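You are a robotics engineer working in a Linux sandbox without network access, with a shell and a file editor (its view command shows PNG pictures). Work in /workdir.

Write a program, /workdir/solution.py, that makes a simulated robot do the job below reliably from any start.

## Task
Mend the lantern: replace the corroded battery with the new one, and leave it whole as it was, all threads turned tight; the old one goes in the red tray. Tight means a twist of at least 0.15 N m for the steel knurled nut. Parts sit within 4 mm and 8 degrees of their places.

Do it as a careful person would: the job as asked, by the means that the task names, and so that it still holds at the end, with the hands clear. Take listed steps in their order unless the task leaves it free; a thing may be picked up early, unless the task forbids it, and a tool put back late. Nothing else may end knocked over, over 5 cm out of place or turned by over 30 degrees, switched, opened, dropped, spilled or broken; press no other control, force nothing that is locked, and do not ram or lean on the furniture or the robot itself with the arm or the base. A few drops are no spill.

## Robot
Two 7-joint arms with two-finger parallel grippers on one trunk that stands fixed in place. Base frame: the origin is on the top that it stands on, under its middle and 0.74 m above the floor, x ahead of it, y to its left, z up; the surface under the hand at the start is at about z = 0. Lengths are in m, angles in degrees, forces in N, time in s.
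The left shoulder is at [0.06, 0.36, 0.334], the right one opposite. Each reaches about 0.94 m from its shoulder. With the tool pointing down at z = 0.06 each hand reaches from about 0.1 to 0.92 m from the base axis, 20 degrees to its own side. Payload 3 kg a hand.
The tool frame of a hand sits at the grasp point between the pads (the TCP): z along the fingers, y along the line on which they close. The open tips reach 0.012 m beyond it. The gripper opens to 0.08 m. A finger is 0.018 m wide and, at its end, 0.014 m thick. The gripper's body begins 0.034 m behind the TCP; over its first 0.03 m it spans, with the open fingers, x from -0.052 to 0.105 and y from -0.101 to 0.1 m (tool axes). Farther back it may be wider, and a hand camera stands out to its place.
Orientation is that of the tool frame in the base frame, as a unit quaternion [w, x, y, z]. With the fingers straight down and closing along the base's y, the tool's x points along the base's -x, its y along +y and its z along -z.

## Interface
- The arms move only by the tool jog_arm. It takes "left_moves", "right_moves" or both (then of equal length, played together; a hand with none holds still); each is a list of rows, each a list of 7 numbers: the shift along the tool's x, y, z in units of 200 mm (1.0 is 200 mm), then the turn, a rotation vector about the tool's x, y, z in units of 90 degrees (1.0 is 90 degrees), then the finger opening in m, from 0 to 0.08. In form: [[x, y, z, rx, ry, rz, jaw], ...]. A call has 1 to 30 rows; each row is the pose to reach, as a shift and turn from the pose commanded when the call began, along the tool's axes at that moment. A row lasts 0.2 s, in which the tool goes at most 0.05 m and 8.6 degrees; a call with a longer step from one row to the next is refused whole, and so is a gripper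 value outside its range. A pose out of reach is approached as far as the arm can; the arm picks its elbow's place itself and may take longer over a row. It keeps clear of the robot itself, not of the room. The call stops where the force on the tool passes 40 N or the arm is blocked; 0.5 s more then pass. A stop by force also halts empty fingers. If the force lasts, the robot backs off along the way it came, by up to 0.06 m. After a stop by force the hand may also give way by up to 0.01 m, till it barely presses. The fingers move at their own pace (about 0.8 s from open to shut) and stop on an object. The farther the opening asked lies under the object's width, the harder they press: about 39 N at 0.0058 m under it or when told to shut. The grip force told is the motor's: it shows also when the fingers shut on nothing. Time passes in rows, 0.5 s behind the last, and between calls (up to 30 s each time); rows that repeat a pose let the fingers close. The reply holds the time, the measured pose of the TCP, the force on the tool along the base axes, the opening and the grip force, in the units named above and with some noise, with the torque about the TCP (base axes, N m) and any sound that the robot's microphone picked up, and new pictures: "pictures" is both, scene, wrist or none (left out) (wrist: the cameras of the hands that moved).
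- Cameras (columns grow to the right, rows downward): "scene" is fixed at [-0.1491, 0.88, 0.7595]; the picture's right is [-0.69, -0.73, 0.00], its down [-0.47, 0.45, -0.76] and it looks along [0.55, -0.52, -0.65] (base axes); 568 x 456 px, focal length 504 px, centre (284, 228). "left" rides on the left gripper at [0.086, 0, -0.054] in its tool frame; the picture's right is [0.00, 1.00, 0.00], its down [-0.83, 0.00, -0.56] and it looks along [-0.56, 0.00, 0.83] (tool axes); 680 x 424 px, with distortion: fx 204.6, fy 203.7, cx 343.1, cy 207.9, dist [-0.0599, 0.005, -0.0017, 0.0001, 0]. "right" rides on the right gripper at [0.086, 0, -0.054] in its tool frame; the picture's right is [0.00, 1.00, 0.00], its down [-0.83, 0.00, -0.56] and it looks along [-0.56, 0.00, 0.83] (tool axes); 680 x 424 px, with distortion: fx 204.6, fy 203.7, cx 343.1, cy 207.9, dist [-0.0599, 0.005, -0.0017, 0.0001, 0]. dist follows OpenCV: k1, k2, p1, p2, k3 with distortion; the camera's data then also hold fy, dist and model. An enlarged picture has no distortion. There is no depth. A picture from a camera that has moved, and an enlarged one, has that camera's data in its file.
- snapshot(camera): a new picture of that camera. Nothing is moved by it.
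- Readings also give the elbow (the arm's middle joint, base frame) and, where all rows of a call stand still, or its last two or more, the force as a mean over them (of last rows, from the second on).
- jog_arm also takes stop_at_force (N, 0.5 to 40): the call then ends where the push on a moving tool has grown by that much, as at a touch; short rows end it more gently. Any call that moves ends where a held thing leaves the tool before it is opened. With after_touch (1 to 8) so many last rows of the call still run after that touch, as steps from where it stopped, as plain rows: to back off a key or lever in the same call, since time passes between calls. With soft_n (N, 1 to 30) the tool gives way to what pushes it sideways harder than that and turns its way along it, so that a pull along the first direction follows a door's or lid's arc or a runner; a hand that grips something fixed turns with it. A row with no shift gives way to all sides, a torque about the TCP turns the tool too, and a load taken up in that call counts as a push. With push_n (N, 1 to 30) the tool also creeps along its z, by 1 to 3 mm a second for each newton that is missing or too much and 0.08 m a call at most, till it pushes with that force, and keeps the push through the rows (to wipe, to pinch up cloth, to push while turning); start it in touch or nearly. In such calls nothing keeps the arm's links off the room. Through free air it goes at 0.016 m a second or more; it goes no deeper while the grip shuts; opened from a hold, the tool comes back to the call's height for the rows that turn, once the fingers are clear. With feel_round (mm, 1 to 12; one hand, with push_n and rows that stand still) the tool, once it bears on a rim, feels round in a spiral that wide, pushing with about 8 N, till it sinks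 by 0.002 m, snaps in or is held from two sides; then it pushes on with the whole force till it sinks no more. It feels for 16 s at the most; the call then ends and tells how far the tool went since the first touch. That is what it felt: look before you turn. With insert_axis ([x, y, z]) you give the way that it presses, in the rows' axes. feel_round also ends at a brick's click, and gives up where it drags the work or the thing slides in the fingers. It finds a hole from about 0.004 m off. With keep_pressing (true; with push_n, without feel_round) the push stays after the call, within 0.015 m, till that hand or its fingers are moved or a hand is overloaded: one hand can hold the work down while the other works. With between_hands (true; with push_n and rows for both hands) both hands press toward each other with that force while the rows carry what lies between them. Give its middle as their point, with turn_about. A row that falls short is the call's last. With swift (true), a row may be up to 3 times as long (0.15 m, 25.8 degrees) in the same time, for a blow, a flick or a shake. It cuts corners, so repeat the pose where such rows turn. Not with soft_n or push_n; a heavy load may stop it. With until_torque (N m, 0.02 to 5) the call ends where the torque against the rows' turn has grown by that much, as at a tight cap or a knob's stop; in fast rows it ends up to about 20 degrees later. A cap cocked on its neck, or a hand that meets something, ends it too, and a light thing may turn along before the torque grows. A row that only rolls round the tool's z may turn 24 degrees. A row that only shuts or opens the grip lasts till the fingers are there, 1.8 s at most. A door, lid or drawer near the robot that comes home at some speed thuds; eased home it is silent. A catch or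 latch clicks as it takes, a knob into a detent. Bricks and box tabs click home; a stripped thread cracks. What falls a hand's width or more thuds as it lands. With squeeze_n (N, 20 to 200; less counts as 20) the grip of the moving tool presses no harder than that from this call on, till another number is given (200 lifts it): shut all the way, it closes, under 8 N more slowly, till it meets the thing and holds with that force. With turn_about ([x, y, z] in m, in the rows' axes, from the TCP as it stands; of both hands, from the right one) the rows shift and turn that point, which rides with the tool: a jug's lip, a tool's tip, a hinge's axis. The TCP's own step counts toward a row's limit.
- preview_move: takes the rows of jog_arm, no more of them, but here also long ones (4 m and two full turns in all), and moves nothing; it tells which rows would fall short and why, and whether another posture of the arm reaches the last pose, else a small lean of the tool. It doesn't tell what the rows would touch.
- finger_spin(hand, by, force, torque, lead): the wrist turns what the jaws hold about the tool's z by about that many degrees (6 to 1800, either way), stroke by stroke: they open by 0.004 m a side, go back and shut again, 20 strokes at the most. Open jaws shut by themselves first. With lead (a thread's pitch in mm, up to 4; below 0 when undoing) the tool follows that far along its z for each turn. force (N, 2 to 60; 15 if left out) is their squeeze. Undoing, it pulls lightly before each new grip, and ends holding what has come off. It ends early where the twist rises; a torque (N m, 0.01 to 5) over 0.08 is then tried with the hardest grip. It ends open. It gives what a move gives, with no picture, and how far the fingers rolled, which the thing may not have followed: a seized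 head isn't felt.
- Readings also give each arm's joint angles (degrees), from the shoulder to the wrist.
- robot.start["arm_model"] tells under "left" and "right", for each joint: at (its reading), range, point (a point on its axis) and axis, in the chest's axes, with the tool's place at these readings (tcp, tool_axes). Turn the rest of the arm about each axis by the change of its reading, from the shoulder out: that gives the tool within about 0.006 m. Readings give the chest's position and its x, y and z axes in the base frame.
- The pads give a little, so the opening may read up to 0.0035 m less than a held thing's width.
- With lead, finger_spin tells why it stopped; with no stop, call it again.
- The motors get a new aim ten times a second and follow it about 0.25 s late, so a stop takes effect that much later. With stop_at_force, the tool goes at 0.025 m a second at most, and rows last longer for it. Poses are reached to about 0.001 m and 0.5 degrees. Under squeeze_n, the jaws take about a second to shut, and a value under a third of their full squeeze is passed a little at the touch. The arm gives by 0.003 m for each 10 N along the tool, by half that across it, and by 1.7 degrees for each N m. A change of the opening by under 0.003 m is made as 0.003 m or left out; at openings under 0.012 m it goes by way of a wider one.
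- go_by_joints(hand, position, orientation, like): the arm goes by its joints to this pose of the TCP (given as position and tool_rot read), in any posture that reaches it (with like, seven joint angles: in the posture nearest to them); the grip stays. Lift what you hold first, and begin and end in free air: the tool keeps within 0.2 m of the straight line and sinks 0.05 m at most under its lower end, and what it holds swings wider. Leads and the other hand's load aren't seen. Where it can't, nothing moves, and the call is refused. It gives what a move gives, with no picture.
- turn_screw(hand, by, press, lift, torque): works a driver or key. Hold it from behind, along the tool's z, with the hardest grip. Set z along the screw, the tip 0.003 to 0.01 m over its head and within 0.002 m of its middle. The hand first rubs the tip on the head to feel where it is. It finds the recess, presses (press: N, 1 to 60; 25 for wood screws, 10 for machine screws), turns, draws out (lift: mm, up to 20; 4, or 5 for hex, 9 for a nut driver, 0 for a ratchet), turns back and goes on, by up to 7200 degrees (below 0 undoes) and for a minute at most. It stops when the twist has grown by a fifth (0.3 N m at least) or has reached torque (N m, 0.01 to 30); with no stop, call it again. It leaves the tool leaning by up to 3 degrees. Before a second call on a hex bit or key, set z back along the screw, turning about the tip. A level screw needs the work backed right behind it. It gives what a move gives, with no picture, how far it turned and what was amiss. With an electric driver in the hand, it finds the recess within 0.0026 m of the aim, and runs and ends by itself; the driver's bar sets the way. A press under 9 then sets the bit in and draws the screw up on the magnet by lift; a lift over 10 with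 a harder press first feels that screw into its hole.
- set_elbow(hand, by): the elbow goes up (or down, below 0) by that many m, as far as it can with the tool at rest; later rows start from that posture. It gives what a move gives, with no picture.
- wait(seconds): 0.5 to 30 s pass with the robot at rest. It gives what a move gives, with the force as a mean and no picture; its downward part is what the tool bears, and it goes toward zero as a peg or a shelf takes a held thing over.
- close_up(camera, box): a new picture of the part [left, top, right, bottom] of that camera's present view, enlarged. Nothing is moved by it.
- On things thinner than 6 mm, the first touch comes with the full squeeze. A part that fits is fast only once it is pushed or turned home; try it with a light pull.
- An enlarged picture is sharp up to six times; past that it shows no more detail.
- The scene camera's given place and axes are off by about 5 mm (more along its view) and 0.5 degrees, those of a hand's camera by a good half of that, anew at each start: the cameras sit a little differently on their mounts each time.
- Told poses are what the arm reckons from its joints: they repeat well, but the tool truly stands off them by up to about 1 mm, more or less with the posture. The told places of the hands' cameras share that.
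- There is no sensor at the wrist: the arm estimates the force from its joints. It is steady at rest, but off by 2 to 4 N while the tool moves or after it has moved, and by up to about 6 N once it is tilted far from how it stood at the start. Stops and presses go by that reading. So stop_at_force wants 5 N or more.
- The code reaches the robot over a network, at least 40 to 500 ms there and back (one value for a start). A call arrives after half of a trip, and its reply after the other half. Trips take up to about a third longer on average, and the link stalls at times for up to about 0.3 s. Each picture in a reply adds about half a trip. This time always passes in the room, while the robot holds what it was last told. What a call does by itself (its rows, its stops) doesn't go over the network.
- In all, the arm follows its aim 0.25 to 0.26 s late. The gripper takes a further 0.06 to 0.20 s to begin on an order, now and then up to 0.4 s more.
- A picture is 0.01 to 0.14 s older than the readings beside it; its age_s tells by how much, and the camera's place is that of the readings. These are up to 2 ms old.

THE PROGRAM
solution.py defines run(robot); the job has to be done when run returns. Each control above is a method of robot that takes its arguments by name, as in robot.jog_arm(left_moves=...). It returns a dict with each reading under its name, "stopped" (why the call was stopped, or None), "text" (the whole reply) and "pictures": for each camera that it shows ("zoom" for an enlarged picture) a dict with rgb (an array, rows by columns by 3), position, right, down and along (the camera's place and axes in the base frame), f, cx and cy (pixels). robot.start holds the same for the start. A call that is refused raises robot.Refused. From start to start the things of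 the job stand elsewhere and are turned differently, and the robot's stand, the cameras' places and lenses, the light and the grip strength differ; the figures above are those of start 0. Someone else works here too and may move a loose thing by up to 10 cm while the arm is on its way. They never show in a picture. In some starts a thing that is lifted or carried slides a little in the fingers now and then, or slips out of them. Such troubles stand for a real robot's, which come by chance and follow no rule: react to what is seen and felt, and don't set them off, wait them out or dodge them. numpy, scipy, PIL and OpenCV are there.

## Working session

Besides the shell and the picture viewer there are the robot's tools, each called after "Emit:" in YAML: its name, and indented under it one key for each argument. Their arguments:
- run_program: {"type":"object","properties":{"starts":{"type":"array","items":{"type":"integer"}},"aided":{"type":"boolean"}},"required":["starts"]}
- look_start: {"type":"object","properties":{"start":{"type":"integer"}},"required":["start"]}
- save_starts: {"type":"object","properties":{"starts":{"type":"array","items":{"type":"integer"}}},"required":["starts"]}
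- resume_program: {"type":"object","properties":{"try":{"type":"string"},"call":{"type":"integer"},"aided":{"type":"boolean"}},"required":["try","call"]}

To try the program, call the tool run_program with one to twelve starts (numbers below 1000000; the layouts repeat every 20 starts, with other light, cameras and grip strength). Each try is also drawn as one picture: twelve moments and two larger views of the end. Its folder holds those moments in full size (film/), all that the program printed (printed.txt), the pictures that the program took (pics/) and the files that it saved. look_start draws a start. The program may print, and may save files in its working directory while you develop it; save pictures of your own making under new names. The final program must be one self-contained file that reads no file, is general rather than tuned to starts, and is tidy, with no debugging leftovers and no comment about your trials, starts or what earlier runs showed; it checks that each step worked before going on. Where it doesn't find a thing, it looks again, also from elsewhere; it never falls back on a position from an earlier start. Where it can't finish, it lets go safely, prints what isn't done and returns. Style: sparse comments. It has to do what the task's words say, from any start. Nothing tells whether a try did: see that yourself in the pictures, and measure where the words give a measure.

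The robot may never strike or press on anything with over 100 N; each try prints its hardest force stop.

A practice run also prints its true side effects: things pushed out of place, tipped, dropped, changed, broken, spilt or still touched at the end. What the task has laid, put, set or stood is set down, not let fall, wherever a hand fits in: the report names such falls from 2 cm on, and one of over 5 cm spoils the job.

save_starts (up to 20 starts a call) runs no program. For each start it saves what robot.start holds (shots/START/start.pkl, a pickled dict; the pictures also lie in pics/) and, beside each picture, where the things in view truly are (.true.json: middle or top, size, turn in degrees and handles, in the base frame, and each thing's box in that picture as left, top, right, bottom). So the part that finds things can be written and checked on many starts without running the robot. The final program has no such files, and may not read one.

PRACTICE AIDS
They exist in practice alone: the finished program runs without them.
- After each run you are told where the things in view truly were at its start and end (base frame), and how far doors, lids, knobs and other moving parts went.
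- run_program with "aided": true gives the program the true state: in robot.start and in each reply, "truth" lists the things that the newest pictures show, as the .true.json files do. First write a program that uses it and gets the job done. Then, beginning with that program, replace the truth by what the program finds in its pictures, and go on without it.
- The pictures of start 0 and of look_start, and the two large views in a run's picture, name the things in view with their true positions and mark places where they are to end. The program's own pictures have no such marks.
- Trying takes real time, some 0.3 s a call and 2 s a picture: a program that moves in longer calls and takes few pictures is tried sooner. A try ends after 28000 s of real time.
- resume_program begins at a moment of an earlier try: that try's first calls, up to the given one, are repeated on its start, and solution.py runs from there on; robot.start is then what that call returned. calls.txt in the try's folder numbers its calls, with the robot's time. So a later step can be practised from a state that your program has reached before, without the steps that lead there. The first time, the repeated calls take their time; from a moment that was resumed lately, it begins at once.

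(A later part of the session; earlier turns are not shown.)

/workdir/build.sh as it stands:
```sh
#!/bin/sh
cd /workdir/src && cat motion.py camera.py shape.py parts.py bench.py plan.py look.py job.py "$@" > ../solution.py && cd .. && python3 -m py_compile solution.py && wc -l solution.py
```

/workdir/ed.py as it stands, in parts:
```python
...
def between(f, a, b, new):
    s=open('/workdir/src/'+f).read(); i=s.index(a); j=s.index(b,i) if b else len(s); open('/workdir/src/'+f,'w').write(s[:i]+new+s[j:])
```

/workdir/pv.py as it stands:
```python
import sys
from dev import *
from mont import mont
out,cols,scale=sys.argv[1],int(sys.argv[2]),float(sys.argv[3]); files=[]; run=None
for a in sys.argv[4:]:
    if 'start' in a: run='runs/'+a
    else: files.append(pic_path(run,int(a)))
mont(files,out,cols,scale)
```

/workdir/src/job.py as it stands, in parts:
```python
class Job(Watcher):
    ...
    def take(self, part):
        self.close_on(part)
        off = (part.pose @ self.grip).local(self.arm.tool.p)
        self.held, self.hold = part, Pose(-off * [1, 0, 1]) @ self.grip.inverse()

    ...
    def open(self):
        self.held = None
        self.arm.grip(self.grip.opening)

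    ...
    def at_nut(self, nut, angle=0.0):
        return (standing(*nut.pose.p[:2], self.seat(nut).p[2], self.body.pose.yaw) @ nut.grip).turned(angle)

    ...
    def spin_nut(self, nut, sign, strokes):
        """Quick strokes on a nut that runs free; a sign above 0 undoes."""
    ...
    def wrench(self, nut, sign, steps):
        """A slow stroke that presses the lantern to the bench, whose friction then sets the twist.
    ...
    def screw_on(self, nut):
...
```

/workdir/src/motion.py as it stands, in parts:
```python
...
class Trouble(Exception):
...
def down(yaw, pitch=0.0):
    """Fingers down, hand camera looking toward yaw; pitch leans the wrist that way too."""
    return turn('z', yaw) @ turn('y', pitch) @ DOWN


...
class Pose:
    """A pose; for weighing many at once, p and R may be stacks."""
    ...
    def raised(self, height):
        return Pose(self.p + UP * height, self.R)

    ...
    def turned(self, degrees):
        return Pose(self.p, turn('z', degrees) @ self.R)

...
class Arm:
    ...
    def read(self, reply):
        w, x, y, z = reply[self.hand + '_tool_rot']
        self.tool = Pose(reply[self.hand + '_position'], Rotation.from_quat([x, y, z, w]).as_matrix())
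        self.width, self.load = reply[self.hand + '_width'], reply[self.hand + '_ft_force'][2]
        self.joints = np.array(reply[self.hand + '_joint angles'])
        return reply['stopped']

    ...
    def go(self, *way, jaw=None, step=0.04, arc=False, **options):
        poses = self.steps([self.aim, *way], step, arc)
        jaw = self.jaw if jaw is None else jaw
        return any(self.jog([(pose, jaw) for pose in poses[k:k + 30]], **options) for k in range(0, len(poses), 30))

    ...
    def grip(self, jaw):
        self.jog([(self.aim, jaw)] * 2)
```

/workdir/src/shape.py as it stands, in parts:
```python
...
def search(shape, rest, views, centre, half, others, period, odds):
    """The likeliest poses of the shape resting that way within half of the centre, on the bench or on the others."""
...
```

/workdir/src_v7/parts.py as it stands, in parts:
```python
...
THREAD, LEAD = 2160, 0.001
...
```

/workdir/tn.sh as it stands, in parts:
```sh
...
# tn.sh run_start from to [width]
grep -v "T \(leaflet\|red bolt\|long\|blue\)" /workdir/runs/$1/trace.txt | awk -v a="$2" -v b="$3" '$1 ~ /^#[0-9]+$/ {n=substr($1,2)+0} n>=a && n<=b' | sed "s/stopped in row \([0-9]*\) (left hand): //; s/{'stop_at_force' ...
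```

```bash
cd /workdir && awk '$1 ~ /^#[0-9]+$/ {n=substr($1,2)+0} n>=144 && n<=226' runs/037_start204/trace.txt | grep -v "T \(leaflet\|long\|blue\|lantern h\|contact\|corroded\)\|close_up" | sed "s/stopped in row \([0-9]*\) (left hand): //; s/{'stop_at_force': \([0-9]*\)}/sf\1/; s/ tz [-0-9.]*//; s/the force on the tool changed/touch/; s/ q \[[^]]*\]//" | cut -c1-150
```

```text
  #144 t328 jog30  [0.406, 0.3707, 0.153] yaw -135.3 tilt 0.1 f [0.3, -0.1, 0.1] w 0.029  
      T orange lantern (0.387, 0.415, 0.074, -95.0, 0)
      T steel knurled nut (0.406, 0.37, 0.144, 119.0, 0)
    fit LIDDED fit_lantern [ 0.4099  0.4134 -0.    ] yaw -95.0 tilt 0.0 moved [ 0.3 -0.4  0. ] 0.2 share 0.71 
  #146 t330 jog6  [0.4059, 0.3708, 0.1524] yaw -94.6 tilt 0.2 f [0.2, 0.1, -0.3] w 0.029  
  #147 t332 jog2  [0.4065, 0.3703, 0.1524] yaw -94.8 tilt 0.2 f [0.0, 0.3, 0.3] w 0.021  
  #148 t334 jog7 sf6 [0.4062, 0.3707, 0.159] yaw -94.8 tilt 0.2 f [1.0, 0.0, -2.6] w 0.021  
  #149 snapshot 
      T steel knurled nut (0.491, 0.6, 0.007, -164.0, 0) (0.407, 0.371, 0.15, 120.0, 0)
    parking [0.3901 0.19   0.    ] rest 0 tip 0 lean 0 cz 0.0 effort 0.00 0.6s
  #150 t336 jog4  [0.4062, 0.3703, 0.1775] yaw -94.8 tilt 0.2 f [0.2, -0.1, -1.9] w 0.0 STOP the held thing left the tool;  
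!! Trouble the held thing left the tool; the commanded pose is now the measured one
RECOVER t336
FREE_HAND t336
  #151 t337 jog1  [0.4062, 0.3703, 0.1775] yaw -94.8 tilt 0.2 f [0.2, -0.1, -1.9] w 0.0  
  #152 t338 jog2  [0.4062, 0.3703, 0.1774] yaw -94.8 tilt 0.2 f [0.2, -0.1, -1.9] w 0.008  
  #153 t339 jog5  [0.4056, 0.3702, 0.2176] yaw -94.8 tilt 0.2 f [0.0, -0.5, -2.8] w 0.008  
LOOK_ON_LANTERN nut t339
  #154 t340 jog2  [0.406, 0.3707, 0.2129] yaw -94.8 tilt 0.2 f [0.3, -0.2, 1.4] w 0.029  
  #155 t341 jog1 sf15 [0.406, 0.3705, 0.2129] yaw -95.3 tilt 0.1 f [0.3, 0.3, 1.6] w 0.029  
SEE_ON_STUDS nut t341
      T steel knurled nut (0.407, 0.37, 0.144, 125.0, 0)
    fit NUT see_on_studs [0.4059 0.3704 0.1365] yaw -95.1 tilt 0.5 moved [-0.2 -0.2 -0.5] -0.1 share 0.92 
REMOVE nut t341
TAKE_OFF nut t341
  #157 t342 jog2  [0.406, 0.3705, 0.2129] yaw -95.3 tilt 0.1 f [0.3, 0.3, 1.5] w 0.029  
  #158 t343 jog1 sf15 [0.406, 0.3705, 0.2129] yaw -95.3 tilt 0.1 f [0.4, 0.3, 1.5] w 0.029  
    fit LIDDED fit_lantern [ 0.4101  0.4134 -0.    ] yaw -94.9 tilt 0.0 moved [0.2 0.  0. ] 0.2 share 0.78 
    fit NUT see [0.4059 0.3703 0.1365] yaw -98.3 tilt 0.0 moved [-0.3 -0.1  0. ] -3.4 share 0.89 
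  #160 t344 jog1  [0.4063, 0.3705, 0.1981] yaw -98.0 tilt 0.2 f [1.5, 0.3, -0.1] w 0.029  
  #161 t347 jog12 sf7 [0.406, 0.3702, 0.1521] yaw -97.9 tilt 0.1 f [0.3, -1.3, 1.3] w 0.029  
  #162 t348 jog1  [0.4056, 0.3702, 0.1526] yaw -94.8 tilt 0.1 f [0.0, -0.1, 0.6] w 0.029  
  #163 t349 jog2  [0.4059, 0.3702, 0.1527] yaw -94.8 tilt 0.1 f [1.2, 0.0, 0.8] w 0.0208  
  #164 t350 jog7 sf6 [0.4053, 0.3701, 0.1527] yaw -94.8 tilt 0.3 f [-0.1, -1.0, 0.0] w 0.0208 STOP touch  
  #165 t352 jog2  [0.4058, 0.3705, 0.1527] yaw -94.8 tilt 0.3 f [-0.4, -0.3, 0.3] w 0.0288  
  #166 t353 jog6  [0.406, 0.3704, 0.1528] yaw -135.3 tilt 0.4 f [0.2, -1.0, -0.7] w 0.0288  
  #167 t362 jog30  [0.4063, 0.3705, 0.1538] yaw -135.3 tilt 0.3 f [0.6, 0.3, -0.2] w 0.0286  
      T orange lantern (0.452, 0.349, 0.074, 128.0, 0)
      T new battery (0.331, 0.251, 0.053, -103.0, 0)
      T steel knurled nut (0.407, 0.369, 0.144, -11.0, 0)
      T red bolt carton (0.477, 0.257, 0.01, -128.0, 0)
    fit LIDDED fit_lantern [ 0.4102  0.4133 -0.    ] yaw -95.7 tilt 0.0 moved [ 0.1 -0.1  0. ] -0.9 share 0.08 
!! Trouble the lantern is not where it was
RECOVER t362
FREE_HAND t362
  #169 t363 jog1  [0.4063, 0.3706, 0.1537] yaw -135.3 tilt 0.3 f [0.9, 0.1, -0.3] w 0.0286  
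  #170 t364 jog2  [0.4063, 0.3708, 0.1541] yaw -135.3 tilt 0.3 f [0.1, 0.5, -0.2] w 0.0365  
  #171 t366 jog5  [0.4067, 0.3701, 0.1943] yaw -135.3 tilt 0.3 f [-0.4, -0.9, -2.6] w 0.0365  
FIND lantern t366
  #172 t368 jog8  [0.4527, 0.4392, 0.3301] yaw -160.5 tilt 0.4 f [0.1, -1.3, 0.0] w 0.0365  
      T orange lantern (0.454, 0.347, 0.074, 128.0, 0)
      T steel knurled nut (0.491, 0.6, 0.007, -164.0, 0) (0.409, 0.366, 0.144, -10.0, 0)
  #174 t372 jog17  [0.341, 0.4632, 0.3296] yaw -40.0 tilt 0.3 f [2.6, -0.3, 0.4] w 0.0365  
  #176 t376 jog16  [0.3747, 0.346, 0.3298] yaw 79.9 tilt 0.2 f [0.4, 1.5, -0.1] w 0.0365  
    cands lantern half 0.13 1.8s [0.45 0.71 r0 [453 346  73]] [0.12 0.27 r0 [449 333  73]] [0.10 0.23 r0 [455 371  73]] [0.10 0.24 r0 [433 341  73]]
EXAMINE lantern t376
  #178 t384 jog30  [0.5048, 0.3504, 0.3303] yaw -149.0 tilt 0.3 f [-1.8, -0.5, -0.4] w 0.0365  
  #179 t386 jog3  [0.5182, 0.351, 0.3301] yaw -172.7 tilt 0.2 f [0.0, -0.6, -0.5] w 0.0365  
  #181 t390 jog17  [0.4055, 0.3979, 0.3294] yaw -52.7 tilt 0.4 f [1.5, 0.1, 0.3] w 0.0365  
  #183 t394 jog17  [0.4206, 0.2771, 0.3302] yaw 67.6 tilt 0.2 f [1.5, 0.6, 0.2] w 0.0365  
    cands lantern half 0.025 1.9s [0.46 0.71 r0 [453 346  73]] [0.12 0.31 r0 [450 322  73]] [0.11 0.25 r0 [439 329  73]] [0.09 0.23 r0 [437 325  73]]
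REMOVE nut t394
TAKE_OFF nut t394
  #185 t398 jog9  [0.409, 0.3655, 0.2124] yaw 128.6 tilt 0.3 f [0.0, -0.3, 1.1] w 0.0286  
  #186 t399 jog1 sf15 [0.409, 0.3653, 0.2127] yaw 128.4 tilt 0.2 f [0.1, 0.2, 0.6] w 0.0286  
    fit LIDDED fit_lantern [0.4359 0.3321 0.    ] yaw 128.1 tilt 0.0 moved [0.6 0.1 0. ] -0.1 share 0.78 
    fit NUT see [0.4088 0.3666 0.137 ] yaw 126.3 tilt 0.0 moved [-0.7  0.1  0. ] -1.7 share 0.90 
  #188 t400 jog1  [0.4088, 0.367, 0.198] yaw 126.3 tilt 0.1 f [0.2, 0.2, 0.9] w 0.0286  
  #189 t403 jog12 sf7 [0.4092, 0.3666, 0.1533] yaw 126.3 tilt 0.0 f [1.0, -0.3, 1.4] w 0.0286  
  #190 t404 jog1  [0.4092, 0.3665, 0.1533] yaw 128.0 tilt 0.1 f [1.4, 0.0, 2.4] w 0.0286  
  #191 t405 jog2  [0.4092, 0.3666, 0.1533] yaw 127.9 tilt 0.1 f [1.5, 0.1, 2.4] w 0.0208  
  #192 t406 jog7 sf6 [0.409, 0.3665, 0.1533] yaw 128.0 tilt 0.1 f [1.2, 0.2, 1.6] w 0.0208 STOP touch  
  #193 t408 jog2  [0.409, 0.3664, 0.1532] yaw 127.9 tilt 0.0 f [1.5, -0.1, 1.6] w 0.0288  
  #194 t409 jog5  [0.4091, 0.3667, 0.1533] yaw 87.9 tilt 0.2 f [1.3, -0.5, 1.0] w 0.0288  
  #195 t418 jog30  [0.4088, 0.3669, 0.1532] yaw 87.9 tilt 0.1 f [0.0, -0.8, -0.1] w 0.0286  
      T orange lantern (0.361, 0.349, 0.074, -7.0, 0)
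      T steel knurled nut (0.407, 0.366, 0.144, -146.0, 0)
    fit LIDDED fit_lantern [0.4362 0.332  0.    ] yaw 127.9 tilt 0.0 moved [ 0.3 -0.1  0. ] -0.2 share 0.14 
!! Trouble the lantern is not where it was
RECOVER t418
FREE_HAND t418
  #197 t419 jog1  [0.4089, 0.3669, 0.1533] yaw 88.1 tilt 0.1 f [-0.1, -0.7, 0.1] w 0.0286  
  #198 t420 jog2  [0.4093, 0.3667, 0.1537] yaw 87.9 tilt 0.2 f [1.9, -1.0, 1.5] w 0.0363  
  #199 t422 jog4  [0.4078, 0.3672, 0.1927] yaw 88.1 tilt 0.1 f [-0.1, -0.9, -1.6] w 0.0365  
FIND lantern t422
  #200 t428 jog30  [0.4991, 0.3594, 0.3293] yaw -117.1 tilt 0.3 f [-1.6, -0.2, 0.2] w 0.0365  
  #201 t430 jog7  [0.5237, 0.3564, 0.3304] yaw -171.7 tilt 0.1 f [-0.7, -1.5, -0.2] w 0.0365  
      T orange lantern (0.36, 0.349, 0.074, -7.0, 0)
      T steel knurled nut (0.406, 0.367, 0.144, -146.0, 0)
  #203 t434 jog16  [0.4102, 0.4014, 0.3292] yaw -52.0 tilt 0.3 f [2.0, -0.6, 0.1] w 0.0365  
      T steel knurled nut (0.491, 0.6, 0.007, -164.0, 0)
  #205 t438 jog16  [0.4281, 0.2812, 0.3297] yaw 68.2 tilt 0.1 f [0.7, 0.6, -0.4] w 0.0365  
    cands lantern half 0.13 1.7s [0.41 0.65 r0 [359 350  73]] [0.27 0.45 r0 [358 350  73]] [0.24 0.54 r0 [364 396  73]] [0.09 0.23 r0 [377 336  73]]
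EXAMINE lantern t438
  #207 t446 jog30  [0.4289, 0.3644, 0.3294] yaw -162.9 tilt 0.4 f [1.2, -1.7, -0.5] w 0.0365  
  #208 t447 jog1  [0.4292, 0.3673, 0.3301] yaw -170.8 tilt 0.4 f [0.2, -1.7, -0.3] w 0.0365  
  #210 t451 jog17  [0.3545, 0.418, 0.3296] yaw -50.7 tilt 0.1 f [2.8, -0.7, -0.6] w 0.0365  
  #212 t455 jog16  [0.3512, 0.2862, 0.3303] yaw 69.4 tilt 0.4 f [1.0, 2.0, 0.0] w 0.0365  
    cands lantern half 0.025 1.5s [0.42 0.64 r0 [358 349  73]] [0.11 0.26 r0 [373 329  73]] [0.09 0.21 r0 [357 371  73]] [0.08 0.21 r0 [352 361  73]]
REMOVE nut t455
TAKE_OFF nut t455
  #214 t460 jog11  [0.4039, 0.3674, 0.2126] yaw -6.8 tilt 0.3 f [-0.3, -2.2, 0.6] w 0.0286  
  #215 t460 jog1 sf15 [0.4043, 0.368, 0.2128] yaw -6.7 tilt 0.3 f [0.5, -2.0, 0.2] w 0.0286  
    fit LIDDED fit_lantern [0.3612 0.3732 0.    ] yaw -6.4 tilt 0.0 moved [0.3 0.9 0. ] 0.2 share 0.73 
    fit NUT see [0.405  0.3674 0.137 ] yaw -6.9 tilt 0.0 moved [ 0.1 -0.9  0. ] -0.5 share 0.90 
  #217 t462 jog1  [0.405, 0.367, 0.1984] yaw -6.7 tilt 0.3 f [1.2, -1.2, 1.7] w 0.0286  
  #218 t464 jog12 sf7 [0.4053, 0.367, 0.1525] yaw -6.9 tilt 0.1 f [0.2, -0.5, 1.9] w 0.0286  
  #219 t465 jog1  [0.4052, 0.3669, 0.1525] yaw -6.4 tilt 0.1 f [0.6, -0.4, 1.2] w 0.0286  
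  #220 t467 jog2  [0.4053, 0.3671, 0.1525] yaw -6.5 tilt 0.1 f [1.0, 0.8, 1.2] w 0.0208  
  #221 t469 jog7 sf6 [0.405, 0.3671, 0.1588] yaw -6.4 tilt 0.1 f [0.0, -0.5, -0.6] w 0.0208  
  #222 snapshot 
      T steel knurled nut (0.406, 0.367, 0.15, -145.0, 0)
    parking [0.3301 0.16   0.    ] rest 0 tip 0 lean 0 cz 0.0 effort 0.00 0.7s
  #223 t471 jog4  [0.4048, 0.3673, 0.1781] yaw -6.4 tilt 0.1 f [1.2, 0.4, -2.1] w 0.0208  
  #224 t472 jog5  [0.4702, 0.2476, 0.1874] yaw 0.0 tilt 0.2 f [0.4, -0.3, -0.4] w 0.0208  
  #225 t478 jog3 sf15 [0.4705, 0.249, 0.0767] yaw -0.0 tilt 0.2 f [-1.0, -0.5, 0.2] w 0.0208  
  #226 t482 jog24 sf6 [0.4704, 0.2486, 0.0344] yaw -0.0 tilt 0.2 f [0.0, 1.2, 0.8] w 0.0208 STOP touch 
DROP nut [0.4701 0.2482 0.06  ]
```

```bash
cd /workdir && grep "fit NUT see_on_studs" runs/*/trace.txt | awk '$NF>0.45' | cut -c1-170; echo; for f in runs/0[23]*/trace.txt; do grep -H "jog7 {'stop_at_force': 6}.*STOP" $f | cut -c1-110; done | head -20; cat src/x5.py
```

```text
runs/029_start153/trace.txt:    fit NUT see_on_studs [0.3829 0.3784 0.1364] yaw -73.9 tilt 1.2 moved [ 0.2  0.3 -0.6] 0.0 share 0.91 
runs/035_start174/trace.txt:    fit NUT see_on_studs [0.3803 0.3669 0.1375] yaw -83.3 tilt 0.8 moved [0.  0.  0.5] 0.0 share 0.86 
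runs/035_start174/trace.txt:    fit NUT see_on_studs [0.3948 0.4484 0.1375] yaw -104.1 tilt 0.4 moved [0.6 0.9 0.5] 0.0 share 0.93 
runs/035_start175/trace.txt:    fit NUT see_on_studs [0.3838 0.3687 0.1367] yaw -78.1 tilt 0.5 moved [-0.1  0.2 -0.3] -0.0 share 0.83 
runs/035_start175/trace.txt:    fit NUT see_on_studs [0.3958 0.4524 0.1374] yaw -98.4 tilt 0.4 moved [0.3 0.8 0.4] -0.1 share 0.92 
runs/035_start176/trace.txt:    fit NUT see_on_studs [0.385  0.3725 0.1367] yaw -102.8 tilt 0.7 moved [-0.7 -0.2 -0.3] 0.0 share 0.94 
runs/035_start176/trace.txt:    fit NUT see_on_studs [0.4239 0.4472 0.137 ] yaw -117.7 tilt 0.6 moved [-0.  -0.2 -0. ] 0.0 share 0.97 
runs/037_start204/trace.txt:    fit NUT see_on_studs [0.4059 0.3704 0.1365] yaw -95.1 tilt 0.5 moved [-0.2 -0.2 -0.5] -0.1 share 0.92 

runs/020_start10/trace.txt:  #16 t36 jog7 {'stop_at_force': 6} [0.3722, 0.3974, 0.1627] yaw 10.5 tilt 25.2 f [
runs/020_start14/trace.txt:  #455 t994 jog7 {'stop_at_force': 6} [0.2966, 0.41, 0.1619] yaw 0.8 tilt 25.0 f [1
runs/020_start15/trace.txt:  #16 t42 jog7 {'stop_at_force': 6} [0.3711, 0.407, 0.1624] yaw 6.8 tilt 30.2 f [-0
runs/020_start4/trace.txt:  #16 t36 jog7 {'stop_at_force': 6} [0.3819, 0.4158, 0.1623] yaw -8.2 tilt 24.9 f [1
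runs/020_start9/trace.txt:  #439 t1052 jog7 {'stop_at_force': 6} [0.2879, 0.3713, 0.1624] yaw -16.8 tilt 25.1 
runs/022_start107/trace.txt:  #20 t56 jog7 {'stop_at_force': 6} [0.3781, 0.4138, 0.1736] yaw -4.7 tilt 25.2 f 
runs/022_start113/trace.txt:  #20 t51 jog7 {'stop_at_force': 6} [0.3677, 0.4328, 0.1625] yaw 7.9 tilt 25.1 f [
runs/024_start120/trace.txt:  #21 t46 jog7 {'stop_at_force': 6} [0.3676, 0.4243, 0.1623] yaw 13.8 tilt 24.9 f 
runs/024_start120/trace.txt:  #511 t1165 jog7 {'stop_at_force': 6} [0.3079, 0.4042, 0.162] yaw -5.8 tilt 25.0 
runs/024_start121/trace.txt:  #21 t51 jog7 {'stop_at_force': 6} [0.344, 0.5037, 0.1623] yaw 26.7 tilt 30.3 f [
runs/024_start121/trace.txt:  #479 t1171 jog7 {'stop_at_force': 6} [0.2533, 0.4036, 0.1625] yaw 6.4 tilt 30.1 
runs/024_start122/trace.txt:  #21 t46 jog7 {'stop_at_force': 6} [0.374, 0.4235, 0.1617] yaw 20.9 tilt 29.8 f [
runs/024_start122/trace.txt:  #514 t1079 jog7 {'stop_at_force': 6} [0.2637, 0.4037, 0.1622] yaw 41.1 tilt 29.9
runs/024_start124/trace.txt:  #470 t1096 jog7 {'stop_at_force': 6} [0.3103, 0.4154, 0.1627] yaw -8.3 tilt 25.3
runs/024_start125/trace.txt:  #477 t1036 jog7 {'stop_at_force': 6} [0.2611, 0.3549, 0.1626] yaw -15.8 tilt 29.
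runs/024_start126/trace.txt:  #467 t1195 jog7 {'stop_at_force': 6} [0.2939, 0.4306, 0.1626] yaw 12.7 tilt 25.2
runs/024_start127/trace.txt:  #509 t1227 jog7 {'stop_at_force': 6} [0.2877, 0.404, 0.1625] yaw -14.4 tilt 25.2
runs/024_start129/trace.txt:  #468 t1070 jog7 {'stop_at_force': 6} [0.2871, 0.3727, 0.1624] yaw -17.0 tilt 25.
runs/024_start130/trace.txt:  #578 t1247 jog7 {'stop_at_force': 6} [0.2827, 0.3979, 0.1622] yaw 20.7 tilt 24.9
runs/024_start131/trace.txt:  #517 t1205 jog7 {'stop_at_force': 6} [0.31, 0.3734, 0.1626] yaw 8.7 tilt 25.1 f 


def run(robot):
    job = Job(robot); job.clear_right_arm(); arm = job.arm
    arm.go(arm.aim.at_least(0.33), Pose([0.38, 0.4, 0.25], down(-45)), arc=True)
    rng = np.random.default_rng(1); out = []
    while len(out) < 1200:
        p = np.array([rng.uniform(0.05, 0.52), rng.uniform(0.0, 0.85), rng.uniform(0.015, 0.1)])
        pitch = rng.uniform(-60, 45) * (rng.random() < 0.85)
        tool = Pose(p, down(rng.uniform(0, 360), pitch))
        if not (arm.reaches(tool.p, tool.R, 0.004).all() and arm.reaches(tool.backed(0.06).p, tool.R, 0.004).all()): continue
        if np.linalg.norm((p - arm.shoulder)[:2]) < 0.15: continue
        way = [arm.aim, tool.backed(0.06).at_least(0.25), tool.backed(0.06), tool]
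        poses = []
        for a, b, n in zip(way, way[1:], (22, 6, 2)):
            poses += [arm.from_polar(*(arm.polar(a) * (1 - t) + arm.polar(b) * t)) for t in np.arange(1, n + 1) / n]
        try: text = robot.preview_move(left_moves=[arm.row(q, 0.05) for q in poses])['text']
        except robot.Refused as e: text = 'REFUSED ' + str(e)
        out.append((tool.p, tool.R, pitch, [l for l in text.split('\n') if not l.startswith(('time', 'left_', 'right_', 'chest'))]))
    import pickle; pickle.dump(out, open('prev.pkl', 'wb')); print(out[0][3])
```

```bash
cd /workdir && python3 - <<'E'
import re,glob
n=m=0
for f in sorted(glob.glob('runs/0[23]*/trace.txt')):
    L=open(f).read().split('\n')
    for i,l in enumerate(L):
        if re.search(r"jog[67] \{'stop_at_force': 6\}.*0\.15\d*\] .* w 0\.02",l):
            n+=1
            if 'STOP' in l: m+=1; print(f[5:-10],l[:8],end='; ')
print(n,m)
E
for r in 029_start153 035_start174; do grep -A16 "fit NUT see_on_studs.*share 0.[89]" runs/$r/trace.txt | grep -v "close_up\|T l" | cut -c1-130 | head -15; done
```

```text
037_start204   #164 t; 037_start204   #192 t; 189 2
    fit NUT see_on_studs [0.3829 0.3784 0.1364] yaw -73.9 tilt 1.2 moved [ 0.2  0.3 -0.6] 0.0 share 0.91 
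REMOVE nut t361
TAKE_OFF nut t361
  #157 t362 jog2  [0.3828, 0.3781, 0.2124] yaw -74.1 tilt 0.2 f [0.3, 0.5, 1.4] tz -0.03 w 0.0291 q [-12 -30  11]  
  #158 t363 jog1 {'stop_at_force': 15} [0.3834, 0.3789, 0.2123] yaw -74.1 tilt 0.2 f [0.2, 1.3, 1.1] tz -0.06 w 0.0291 q [-12 -30 
    fit LIDDED fit_lantern [ 0.371   0.4195 -0.    ] yaw -73.8 tilt 0.0 moved [0.2 0.  0. ] 0.1 share 0.79 
    fit NUT see [0.3831 0.3785 0.1364] yaw -68.5 tilt 0.0 moved [-0.1  0.1  0. ] 5.2 share 0.93 
  #160 t365 jog1  [0.3831, 0.3784, 0.1969] yaw -68.4 tilt 0.3 f [1.9, 1.2, 0.8] tz 0.07 w 0.0291 q [-13 -27  12]  
  #161 t368 jog12 {'stop_at_force': 7} [0.3833, 0.3783, 0.1523] yaw -68.5 tilt 0.3 f [0.8, 0.1, 0.2] tz -0.03 w 0.0291 q [-13 -18 
  #162 t369 jog1  [0.3832, 0.3785, 0.1534] yaw -73.4 tilt 0.2 f [0.3, 1.0, 0.2] tz -0.04 w 0.0291 q [-13 -18  12]  
  #163 t370 jog2  [0.3831, 0.3784, 0.1533] yaw -73.7 tilt 0.2 f [-1.2, 1.2, -0.5] tz -0.04 w 0.0208 q [-13 -18  12]  
  #164 t372 jog7 {'stop_at_force': 6} [0.3833, 0.3783, 0.1586] yaw -73.7 tilt 0.2 f [2.0, -0.6, 0.3] tz -0.15 w 0.0208 q [-13 -19 
  #165 snapshot 
      T contact bridge (0.37, 0.42, 0.111, -74.0, 0)
      T steel knurled nut (0.383, 0.379, 0.149, 143.0, 0)
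    fit NUT see_on_studs [0.3803 0.3669 0.1375] yaw -83.3 tilt 0.8 moved [0.  0.  0.5] 0.0 share 0.86 
REFIT nut t1221
  #519 t1223 jog2  [0.3799, 0.3661, 0.2133] yaw -83.4 tilt 1.1 f [0.4, 0.0, -0.8] tz 0.13 w 0.029 q [-49 -47  56]  
  #520 t1224 jog1 {'stop_at_force': 15} [0.3798, 0.366, 0.2132] yaw -83.4 tilt 1.1 f [0.4, -0.1, -0.8] tz 0.13 w 0.029 q [-49 -47 
    fit LIDDED fit_lantern [0.3753 0.4093 0.    ] yaw -83.3 tilt 0.0 moved [-0.  -0.2  0. ] -0.0 share 0.82 
    fit NUT see [0.3803 0.3668 0.1375] yaw -83.1 tilt 0.8 moved [0.  0.2 0. ] 0.2 share 0.83 
  #522 t1225 jog1  [0.38, 0.3661, 0.1983] yaw -83.4 tilt 1.1 f [0.4, 0.6, 0.2] tz 0.06 w 0.029 q [-50 -44  58]  
  #523 t1228 jog12 {'stop_at_force': 7} [0.3803, 0.3667, 0.1533] yaw -83.0 tilt 0.8 f [-0.4, -0.4, 0.0] tz 0.2 w 0.029 q [-55 -35 
SCREW_ON nut t1228
  #524 t1230 jog5  [0.3804, 0.3665, 0.1528] yaw -43.2 tilt 0.3 f [0.3, -0.8, -0.5] tz 0.15 w 0.029 q [-60 -41  72]  
  #525 t1239 jog30  [0.3801, 0.367, 0.1522] yaw -42.8 tilt 0.2 f [0.4, -0.1, 0.4] tz 0.06 w 0.029 q [-60 -41  72]  
      T orange lantern (0.352, 0.407, 0.074, -84.0, 0)
      T new battery (0.374, 0.409, 0.058, -84.0, 0)
      T contact bridge (0.375, 0.41, 0.111, 96.0, 0)
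--
```

```bash
cd /workdir && sed -n '160,165p' runs/037_start204/calls.txt | cut -c1-100; cat > src/x10.py <<'E'


def run(robot):
    job = Job(robot); arm = job.arm; nut = job.nuts[1]
    def truth(tag):
        T = robot.snapshot(camera='left')['truth']
        L = [t for t in T if t['name'] == 'orange lantern'][0]
        N = min([t for t in T if 'knurled' in t['name']], key=lambda t: abs(t['centre'][1] - 0.37))
        print(tag, 'lantern', L['yaw'], 'nut', N['centre'], N['yaw'], N['tilt'], 'z %.4f' % arm.tool.p[2], 'f', arm.load)
    base = Pose([0.4062, 0.3704, 0.153], down(-95))
    def pull(force=6):
        arm.go(base, jaw=0.029); arm.grip(0.0)
        hit = arm.go(base.raised(0.006), step=0.001, stop_at_force=force); truth('pull %s' % hit)
        if hit: arm.grip(0.029)
        return not hit
    def stroke(a, b, dz=0.0):
        arm.go(base.turned(a), jaw=0.029); arm.grip(0.0); arm.go(base.turned(a).raised(dz), pressing=True); arm.go(base.turned(b).raised(dz), pressing=True); truth('stroke %d dz %s' % (b - a, dz)); arm.go(base.turned(b), pressing=True); arm.grip(0.029)
    truth('start')
    EXPERIMENT
E
sed 's/EXPERIMENT/pull() or pull() or stroke(0, 10) or pull() or stroke(0, -20) or stroke(0, 20) or stroke(0, 10) or pull() or stroke(0, 10, 0.002) or pull() or pull(9)/' src/x10.py > src/x11.py; ./build.sh x11.py
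```

```text
160 344.2 s jog_arm
161 347.2 s jog_arm
162 347.9 s jog_arm
163 349.1 s jog_arm
164 350.5 s jog_arm
165 351.6 s jog_arm
1659 solution.py
```

Emit:
resume_program:
  try: "037_start204"
  call: 162
  aided: true

```text
start 204: the program crashed; ended at 348 s after 0 calls; force stops 0; side effects: none; picture: runs/038_start204/film.png
truly, at the start (base frame, m): orange lantern middle [0.288, 0.418, 0.074], turned -99.0 degrees; new battery middle [0.325, 0.298, 0.053], turned -60.0 degrees; lantern hood middle [0.311, 0.415, 0.101], turned -99.0 degrees; lantern handle middle [0.311, 0.415, 0.147], turned -99.0 degrees; steel knurled nut middle [0.317, 0.457, 0.138], turned -99.0 degrees; steel knurled nut middle [0.305, 0.372, 0.138], turned -99.0 degrees; scrap tray top [0.338, 0.589, 0.004], turned -122.0 degrees; leaflet middle [0.582, -0.12, 0.133], turned -90.0 degrees; long valve cover middle [0.398, 0.03, 0.007], turned -90.0 degrees; red tray middle [0.338, 0.589, 0.015], turned -122.0 degrees; leaflet middle [0.613, 0.321, 0.133], turned -89.0 degrees; refilled battery middle [0.298, -0.12, 0.058], turned -90.0 degrees; rubber valve cap middle [0.283, 0.002, 0.006], turned -90.0 degrees; rubber valve cap middle [0.283, 0.048, 0.006], turned -90.0 degrees; rubber valve cap middle [0.283, 0.094, 0.006], turned -90.0 degrees; red bolt carton middle [0.408, 0.284, 0.01], turned -98.0 degrees
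truly, at the end (base frame, m): orange lantern middle [0.387, 0.415, 0.074], turned -95.0 degrees; new battery middle [0.325, 0.298, 0.053], turned -60.0 degrees; lantern hood middle [0.411, 0.413, 0.102], turned -95.0 degrees; lantern handle middle [0.411, 0.413, 0.147], turned -95.0 degrees; steel knurled nut middle [0.491, 0.6, 0.007], turned -164.0 degrees; steel knurled nut middle [0.407, 0.37, 0.144], turned 125.0 degrees; scrap tray top [0.338, 0.589, 0.004], turned -122.0 degrees; red bolt carton middle [0.408, 0.284, 0.01], turned -98.0 degrees; leaflet middle [0.613, 0.321, 0.133], turned -89.0 degrees; red tray middle [0.338, 0.589, 0.015], turned -122.0 degrees; rubber valve cap middle [0.283, 0.094, 0.006], turned -90.0 degrees; rubber valve cap middle [0.233, 0.094, 0.006], turned -90.0 degrees; long valve cover middle [0.398, 0.03, 0.007], turned -90.0 degrees; plate pack middle [0.371, -0.416, 0.06], turned -90.0 degrees; rubber valve cap middle [0.283, 0.048, 0.006], turned -90.0 degrees; plate pack middle [0.371, -0.478, 0.06], turned -90.0 degrees
truly, parts that move: flat brown box right front ear turns from 90 (shut) to 0 (open) degrees: -0 at the start, -0 to -0 on the way, -0 at the end; flat brown box inner wall turns from 90 (shut) to 0 (open) degrees: 0 at the start, 0 to 0 on the way, 0 at the end; flat brown box wall top turns from 90 (shut) to 0 (open) degrees: -0 at the start, -0 to -0 on the way, -0 at the end; flat brown box front wall turns from 90 (shut) to 0 (open) degrees: -0 at the start, -0 to -0 on the way, -0 at the end; flat brown box right side turns from 90 (shut) to 0 (open) degrees: -0 at the start, -0 to -0 on the way, -0 at the end
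Traceback (most recent call last):
  File "solution.py", line 1644, in run
    job = Job(robot); arm = job.arm; nut = job.nuts[1]
  File "solution.py", line 1211, in __init__
    super().__init__(robot)
    ~~~~~~~~~~~~~~~~^^^^^^^
  File "solution.py", line 1048, in __init__
    self.wide = View(robot.start['pictures']['left'], self.lens)
                     ~~~~~~~~~~~~~~~~~~~~~~~^^^^^^^^
KeyError: 'left'
```

```bash
cd /workdir && sed -i "s/    job = Job(robot); arm = job.arm; nut = job.nuts\[1\]/    robot.start.setdefault('arm_model', {'left': {'point': [[0.06, 0.36, 0]]}}); arm = Arm(robot, 'left')/" src/x10.py; sed 's/EXPERIMENT/pull() or pull() or stroke(0, 10) or pull() or stroke(0, -20) or stroke(0, 20) or stroke(0, 10) or pull() or stroke(0, 10, 0.002) or pull() or pull(9)/' src/x10.py > src/x11.py; ./build.sh x11.py
```

```text
1659 solution.py
```

Emit:
resume_program:
  try: "037_start204"
  call: 162
  aided: true

```text
start 204: the program ran to its end; ended at 356 s after 10 calls; force stops 0; side effects: ln nut1 is still touched; picture: runs/039_start204/film.png
truly, at the start (base frame, m): orange lantern middle [0.288, 0.418, 0.074], turned -99.0 degrees; new battery middle [0.325, 0.298, 0.053], turned -60.0 degrees; lantern hood middle [0.311, 0.415, 0.101], turned -99.0 degrees; lantern handle middle [0.311, 0.415, 0.147], turned -99.0 degrees; steel knurled nut middle [0.317, 0.457, 0.138], turned -99.0 degrees; steel knurled nut middle [0.305, 0.372, 0.138], turned -99.0 degrees; scrap tray top [0.338, 0.589, 0.004], turned -122.0 degrees; leaflet middle [0.582, -0.12, 0.133], turned -90.0 degrees; long valve cover middle [0.398, 0.03, 0.007], turned -90.0 degrees; red tray middle [0.338, 0.589, 0.015], turned -122.0 degrees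; leaflet middle [0.613, 0.321, 0.133], turned -89.0 degrees; refilled battery middle [0.298, -0.12, 0.058], turned -90.0 degrees; rubber valve cap middle [0.283, 0.002, 0.006], turned -90.0 degrees; rubber valve cap middle [0.283, 0.048, 0.006], turned -90.0 degrees; rubber valve cap middle [0.283, 0.094, 0.006], turned -90.0 degrees; red bolt carton middle [0.408, 0.284, 0.01], turned -98.0 degrees
truly, at the end (base frame, m): orange lantern middle [0.388, 0.415, 0.074], turned -95.0 degrees; new battery middle [0.325, 0.298, 0.053], turned -60.0 degrees; contact bridge middle [0.411, 0.413, 0.111], turned -95.0 degrees; lantern hood middle [0.411, 0.413, 0.102], turned -95.0 degrees; lantern handle middle [0.411, 0.413, 0.147], turned -95.0 degrees; steel knurled nut middle [0.491, 0.6, 0.007], turned -164.0 degrees; steel knurled nut middle [0.407, 0.371, 0.15], turned 125.0 degrees; scrap tray top [0.338, 0.589, 0.004], turned -122.0 degrees; red bolt carton middle [0.408, 0.284, 0.01], turned -98.0 degrees; leaflet middle [0.613, 0.321, 0.133], turned -89.0 degrees; red tray middle [0.338, 0.589, 0.015], turned -122.0 degrees; rubber valve cap middle [0.283, 0.094, 0.006], turned -90.0 degrees; rubber valve cap middle [0.233, 0.094, 0.006], turned -90.0 degrees; long valve cover middle [0.398, 0.03, 0.007], turned -90.0 degrees; plate pack middle [0.371, -0.416, 0.06], turned -90.0 degrees; rubber valve cap middle [0.283, 0.048, 0.006], turned -90.0 degrees
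start lantern -95.0 nut [0.407, 0.37, 0.144] 125.0 0 z 0.1529 f 0.6
pull True lantern -95.0 nut [0.407, 0.37, 0.144] 125.0 0 z 0.1529 f 0.3
pull False lantern -95.0 nut [0.407, 0.371, 0.151] 125.0 0 z 0.1593 f -1.8
```

```bash
cd /workdir && sed 's/EXPERIMENT/for k in range(4):\n        stroke(0, 10 * (-1) ** k, -0.009); pull() or pull() or pull() or pull()\n        arm.go(base.raised(0.01 + 0.004 * k)); arm.grip(0.029); truth("dropped"); pull() or pull() or pull() or pull(); arm.go(base, step=0.002); arm.grip(0.029)/' src/x10.py > src/x11.py; ./build.sh x11.py
```

```text
1661 solution.py
```

Emit:
resume_program:
  try: "037_start204"
  call: 162
  aided: true

```text
start 204: the program ran to its end; ended at 459 s after 118 calls; force stops 0; side effects: none; picture: runs/040_start204/film.png
truly, at the start (base frame, m): orange lantern middle [0.288, 0.418, 0.074], turned -99.0 degrees; new battery middle [0.325, 0.298, 0.053], turned -60.0 degrees; lantern hood middle [0.311, 0.415, 0.101], turned -99.0 degrees; lantern handle middle [0.311, 0.415, 0.147], turned -99.0 degrees; steel knurled nut middle [0.317, 0.457, 0.138], turned -99.0 degrees; steel knurled nut middle [0.305, 0.372, 0.138], turned -99.0 degrees; scrap tray top [0.338, 0.589, 0.004], turned -122.0 degrees; leaflet middle [0.582, -0.12, 0.133], turned -90.0 degrees; long valve cover middle [0.398, 0.03, 0.007], turned -90.0 degrees; red tray middle [0.338, 0.589, 0.015], turned -122.0 degrees; leaflet middle [0.613, 0.321, 0.133], turned -89.0 degrees; refilled battery middle [0.298, -0.12, 0.058], turned -90.0 degrees; rubber valve cap middle [0.283, 0.002, 0.006], turned -90.0 degrees; rubber valve cap middle [0.283, 0.048, 0.006], turned -90.0 degrees; rubber valve cap middle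 [0.283, 0.094, 0.006], turned -90.0 degrees; red bolt carton middle [0.408, 0.284, 0.01], turned -98.0 degrees
truly, at the end (base frame, m): orange lantern middle [0.384, 0.401, 0.074], turned -91.0 degrees; new battery middle [0.325, 0.297, 0.053], turned -61.0 degrees; contact bridge middle [0.407, 0.402, 0.111], turned -91.0 degrees; lantern hood middle [0.406, 0.401, 0.102], turned -91.0 degrees; lantern handle middle [0.406, 0.402, 0.147], turned -91.0 degrees; steel knurled nut middle [0.491, 0.6, 0.007], turned -164.0 degrees; steel knurled nut middle [0.121, 0.188, 0.011], turned -136.0 degrees; scrap tray top [0.338, 0.589, 0.004], turned -122.0 degrees; red bolt carton middle [0.408, 0.284, 0.01], turned -98.0 degrees; leaflet middle [0.613, 0.321, 0.133], turned -89.0 degrees; red tray middle [0.338, 0.589, 0.015], turned -122.0 degrees; rubber valve cap middle [0.283, 0.094, 0.006], turned -90.0 degrees; rubber valve cap middle [0.233, 0.094, 0.006], turned -90.0 degrees; long valve cover middle [0.398, 0.03, 0.007], turned -90.0 degrees; plate pack middle [0.371, -0.416, 0.06], turned -90.0 degrees; rubber valve cap middle [0.283, 0.048, 0.006], turned -90.0 degrees
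start lantern -95.0 nut [0.407, 0.37, 0.144] 125.0 0 z 0.1529 f 0.6
stroke 10 dz -0.009 lantern -92.0 nut [0.409, 0.369, 0.144] 130.0 0 z 0.1510 f 17.4
pull False lantern -91.0 nut [0.406, 0.37, 0.15] 131.0 0 z 0.1590 f -2.3
dropped lantern -91.0 nut [0.407, 0.369, 0.144] 130.0 0 z 0.1635 f -1.6
pull True lantern -92.0 nut [0.406, 0.369, 0.144] 130.0 0 z 0.1538 f 1.0
pull False lantern -91.0 nut [0.407, 0.369, 0.15] 130.0 0 z 0.1588 f -2.3
stroke -10 dz -0.009 lantern -91.0 nut [0.407, 0.369, 0.144] 121.0 0 z 0.1524 f 23.0
pull True lantern -92.0 nut [0.406, 0.368, 0.144] 121.0 0 z 0.1532 f 1.3
pull True lantern -91.0 nut [0.407, 0.367, 0.144] 121.0 0 z 0.1531 f -0.2
pull True lantern -92.0 nut [0.406, 0.367, 0.144] 121.0 0 z 0.1531 f -0.6
pull True lantern -92.0 nut [0.407, 0.367, 0.147] 121.0 2 z 0.1557 f -2.3
dropped lantern -92.0 nut [0.407, 0.364, 0.144] 121.0 0 z 0.1668 f -1.8
pull True lantern -92.0 nut [0.407, 0.363, 0.146] 122.0 1 z 0.1547 f -1.7
pull True lantern -92.0 nut [0.405, 0.361, 0.144] 122.0 0 z 0.1533 f 0.0
pull True lantern -92.0 nut [0.406, 0.361, 0.144] 122.0 0 z 0.1533 f 0.2
pull True lantern -92.0 nut [0.406, 0.361, 0.144] 123.0 0 z 0.1529 f -0.4
stroke 10 dz -0.009 lantern -91.0 nut [0.408, 0.36, 0.144] 131.0 0 z 0.1517 f 21.9
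pull False lantern -91.0 nut [0.406, 0.36, 0.15] 130.0 0 z 0.1592 f -3.5
dropped lantern -91.0 nut [0.249, 0.311, 0.012] 46.0 93 z 0.1708 f -2.6
pull False lantern -91.0 nut [0.121, 0.188, 0.011] -136.0 90 z 0.1591 f -0.8
stroke -10 dz -0.009 lantern -91.0 nut [0.121, 0.188, 0.011] -136.0 90 z 0.1438 f 0.5
pull False lantern -91.0 nut [0.121, 0.188, 0.011] -136.0 90 z 0.1592 f -1.1
dropped lantern -91.0 nut [0.121, 0.188, 0.011] -136.0 90 z 0.1747 f -2.5
pull False lantern -91.0 nut [0.121, 0.188, 0.011] -136.0 90 z 0.1590 f -1.1
```

```bash
cd /workdir && cat > e9.py <<'E'
from ed import *
between('job.py','        for _ in range(16):\n            if nut.slack >= THREAD','    def screw_on(','''        while nut.slack < THREAD:
            self.spin_nut(nut, 1, 3)
        for _ in range(8):
            self.arm.go(self.at_nut(nut, -6))
            self.take(nut)
            self.arm.go(self.at_nut(nut))
            if not self.arm.go(self.arm.aim.raised(0.006), step=0.001, stop_at_force=6):
                return
            self.open()
            self.wrench(nut, 1, 8)
        raise Trouble('a nut does not come off')

''')
E
python3 e9.py; ./tn.sh 037_start198 153 212 200 | grep "cands\|!!\|out of" | cut -c1-220; ./tn.sh 037_start198 208 210 400 | cut -c1-400; python3 pv.py v/a.png 3 0.75 037_start198 $(./tn.sh 037_start198 153 170 | grep close_up | head -3 | sed 's/ *#\([0-9]*\).*/\1/')
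```

```text
!! Trouble slip
    cands nut half 0.13 2.7s [0.11 0.35 r0 [427 393 176]] [0.10 0.33 r2 [432 396 176]] [0.09 0.29 r1 [430 399 179]] [0.09 0.29 r1 [427 398 179]]
    cands nut half 0.025 0.2s [0.05 0.27 r0 [412 382 175]]
    cands nut half 0.025 0.3s [0.07 0.25 r2 [261 223 107]] [0.06 0.24 r0 [277 215 107]]
    cands nut half 0.2 3.3s [0.11 0.34 r2 [432 395 176]] [0.10 0.36 r1 [437 379 179]] [0.09 0.35 r1 [435 393 179]] [0.09 0.30 r0 [433 394 176]]
    cands nut half 0.025 0.6s [0.11 0.38 r1 [413 389 179]] [0.06 0.24 r1 [413 383 179]] [0.05 0.27 r0 [413 382 176]] [0.05 0.29 r1 [415 378 179]]
    cands nut half 0.025 0.4s [0.05 0.25 r1 [264 222 111]] [0.04 0.22 r1 [264 225 111]] [0.04 0.21 r1 [274 218 111]] [0.03 0.19 r1 [263 226 111]]
    cands nut half 0.35 5.5s [0.17 0.59 r1 [ 66 274  11]] [0.15 0.49 r2 [740 138   7]] [0.14 0.46 r0 [ 65 280   7]] [0.14 0.43 r1 [ 69 277  11]]
  #210 t507 jog16  [0.0435, 0.0609, 0.33] yaw -63.2 tilt 0.1 f [1.2, 0.6, -0.5] w 0.0079 q [ 30 -75  49]  left hand out of reach, approached as far as the arm can: row 11 (row 11: the arm would meet t
!! Trouble the arm fell short
  #208 t503 jog16  [0.3113, 0.197, 0.33] yaw -135.7 tilt 0.4 f [1.5, -1.0, -0.4] w 0.0079 q [  4 -52  26]  
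  #209 close_up [168, 146, 304, 231]
  #210 t507 jog16  [0.0435, 0.0609, 0.33] yaw -63.2 tilt 0.1 f [1.2, 0.6, -0.5] w 0.0079 q [ 30 -75  49]  left hand out of reach, approached as far as the arm can: row 11 (row 11: the arm would meet the robot's body; short by 0.032 m and 7.0 degrees)
!! Trouble the arm fell short
RECOVER t507
FREE_HAND t507
```

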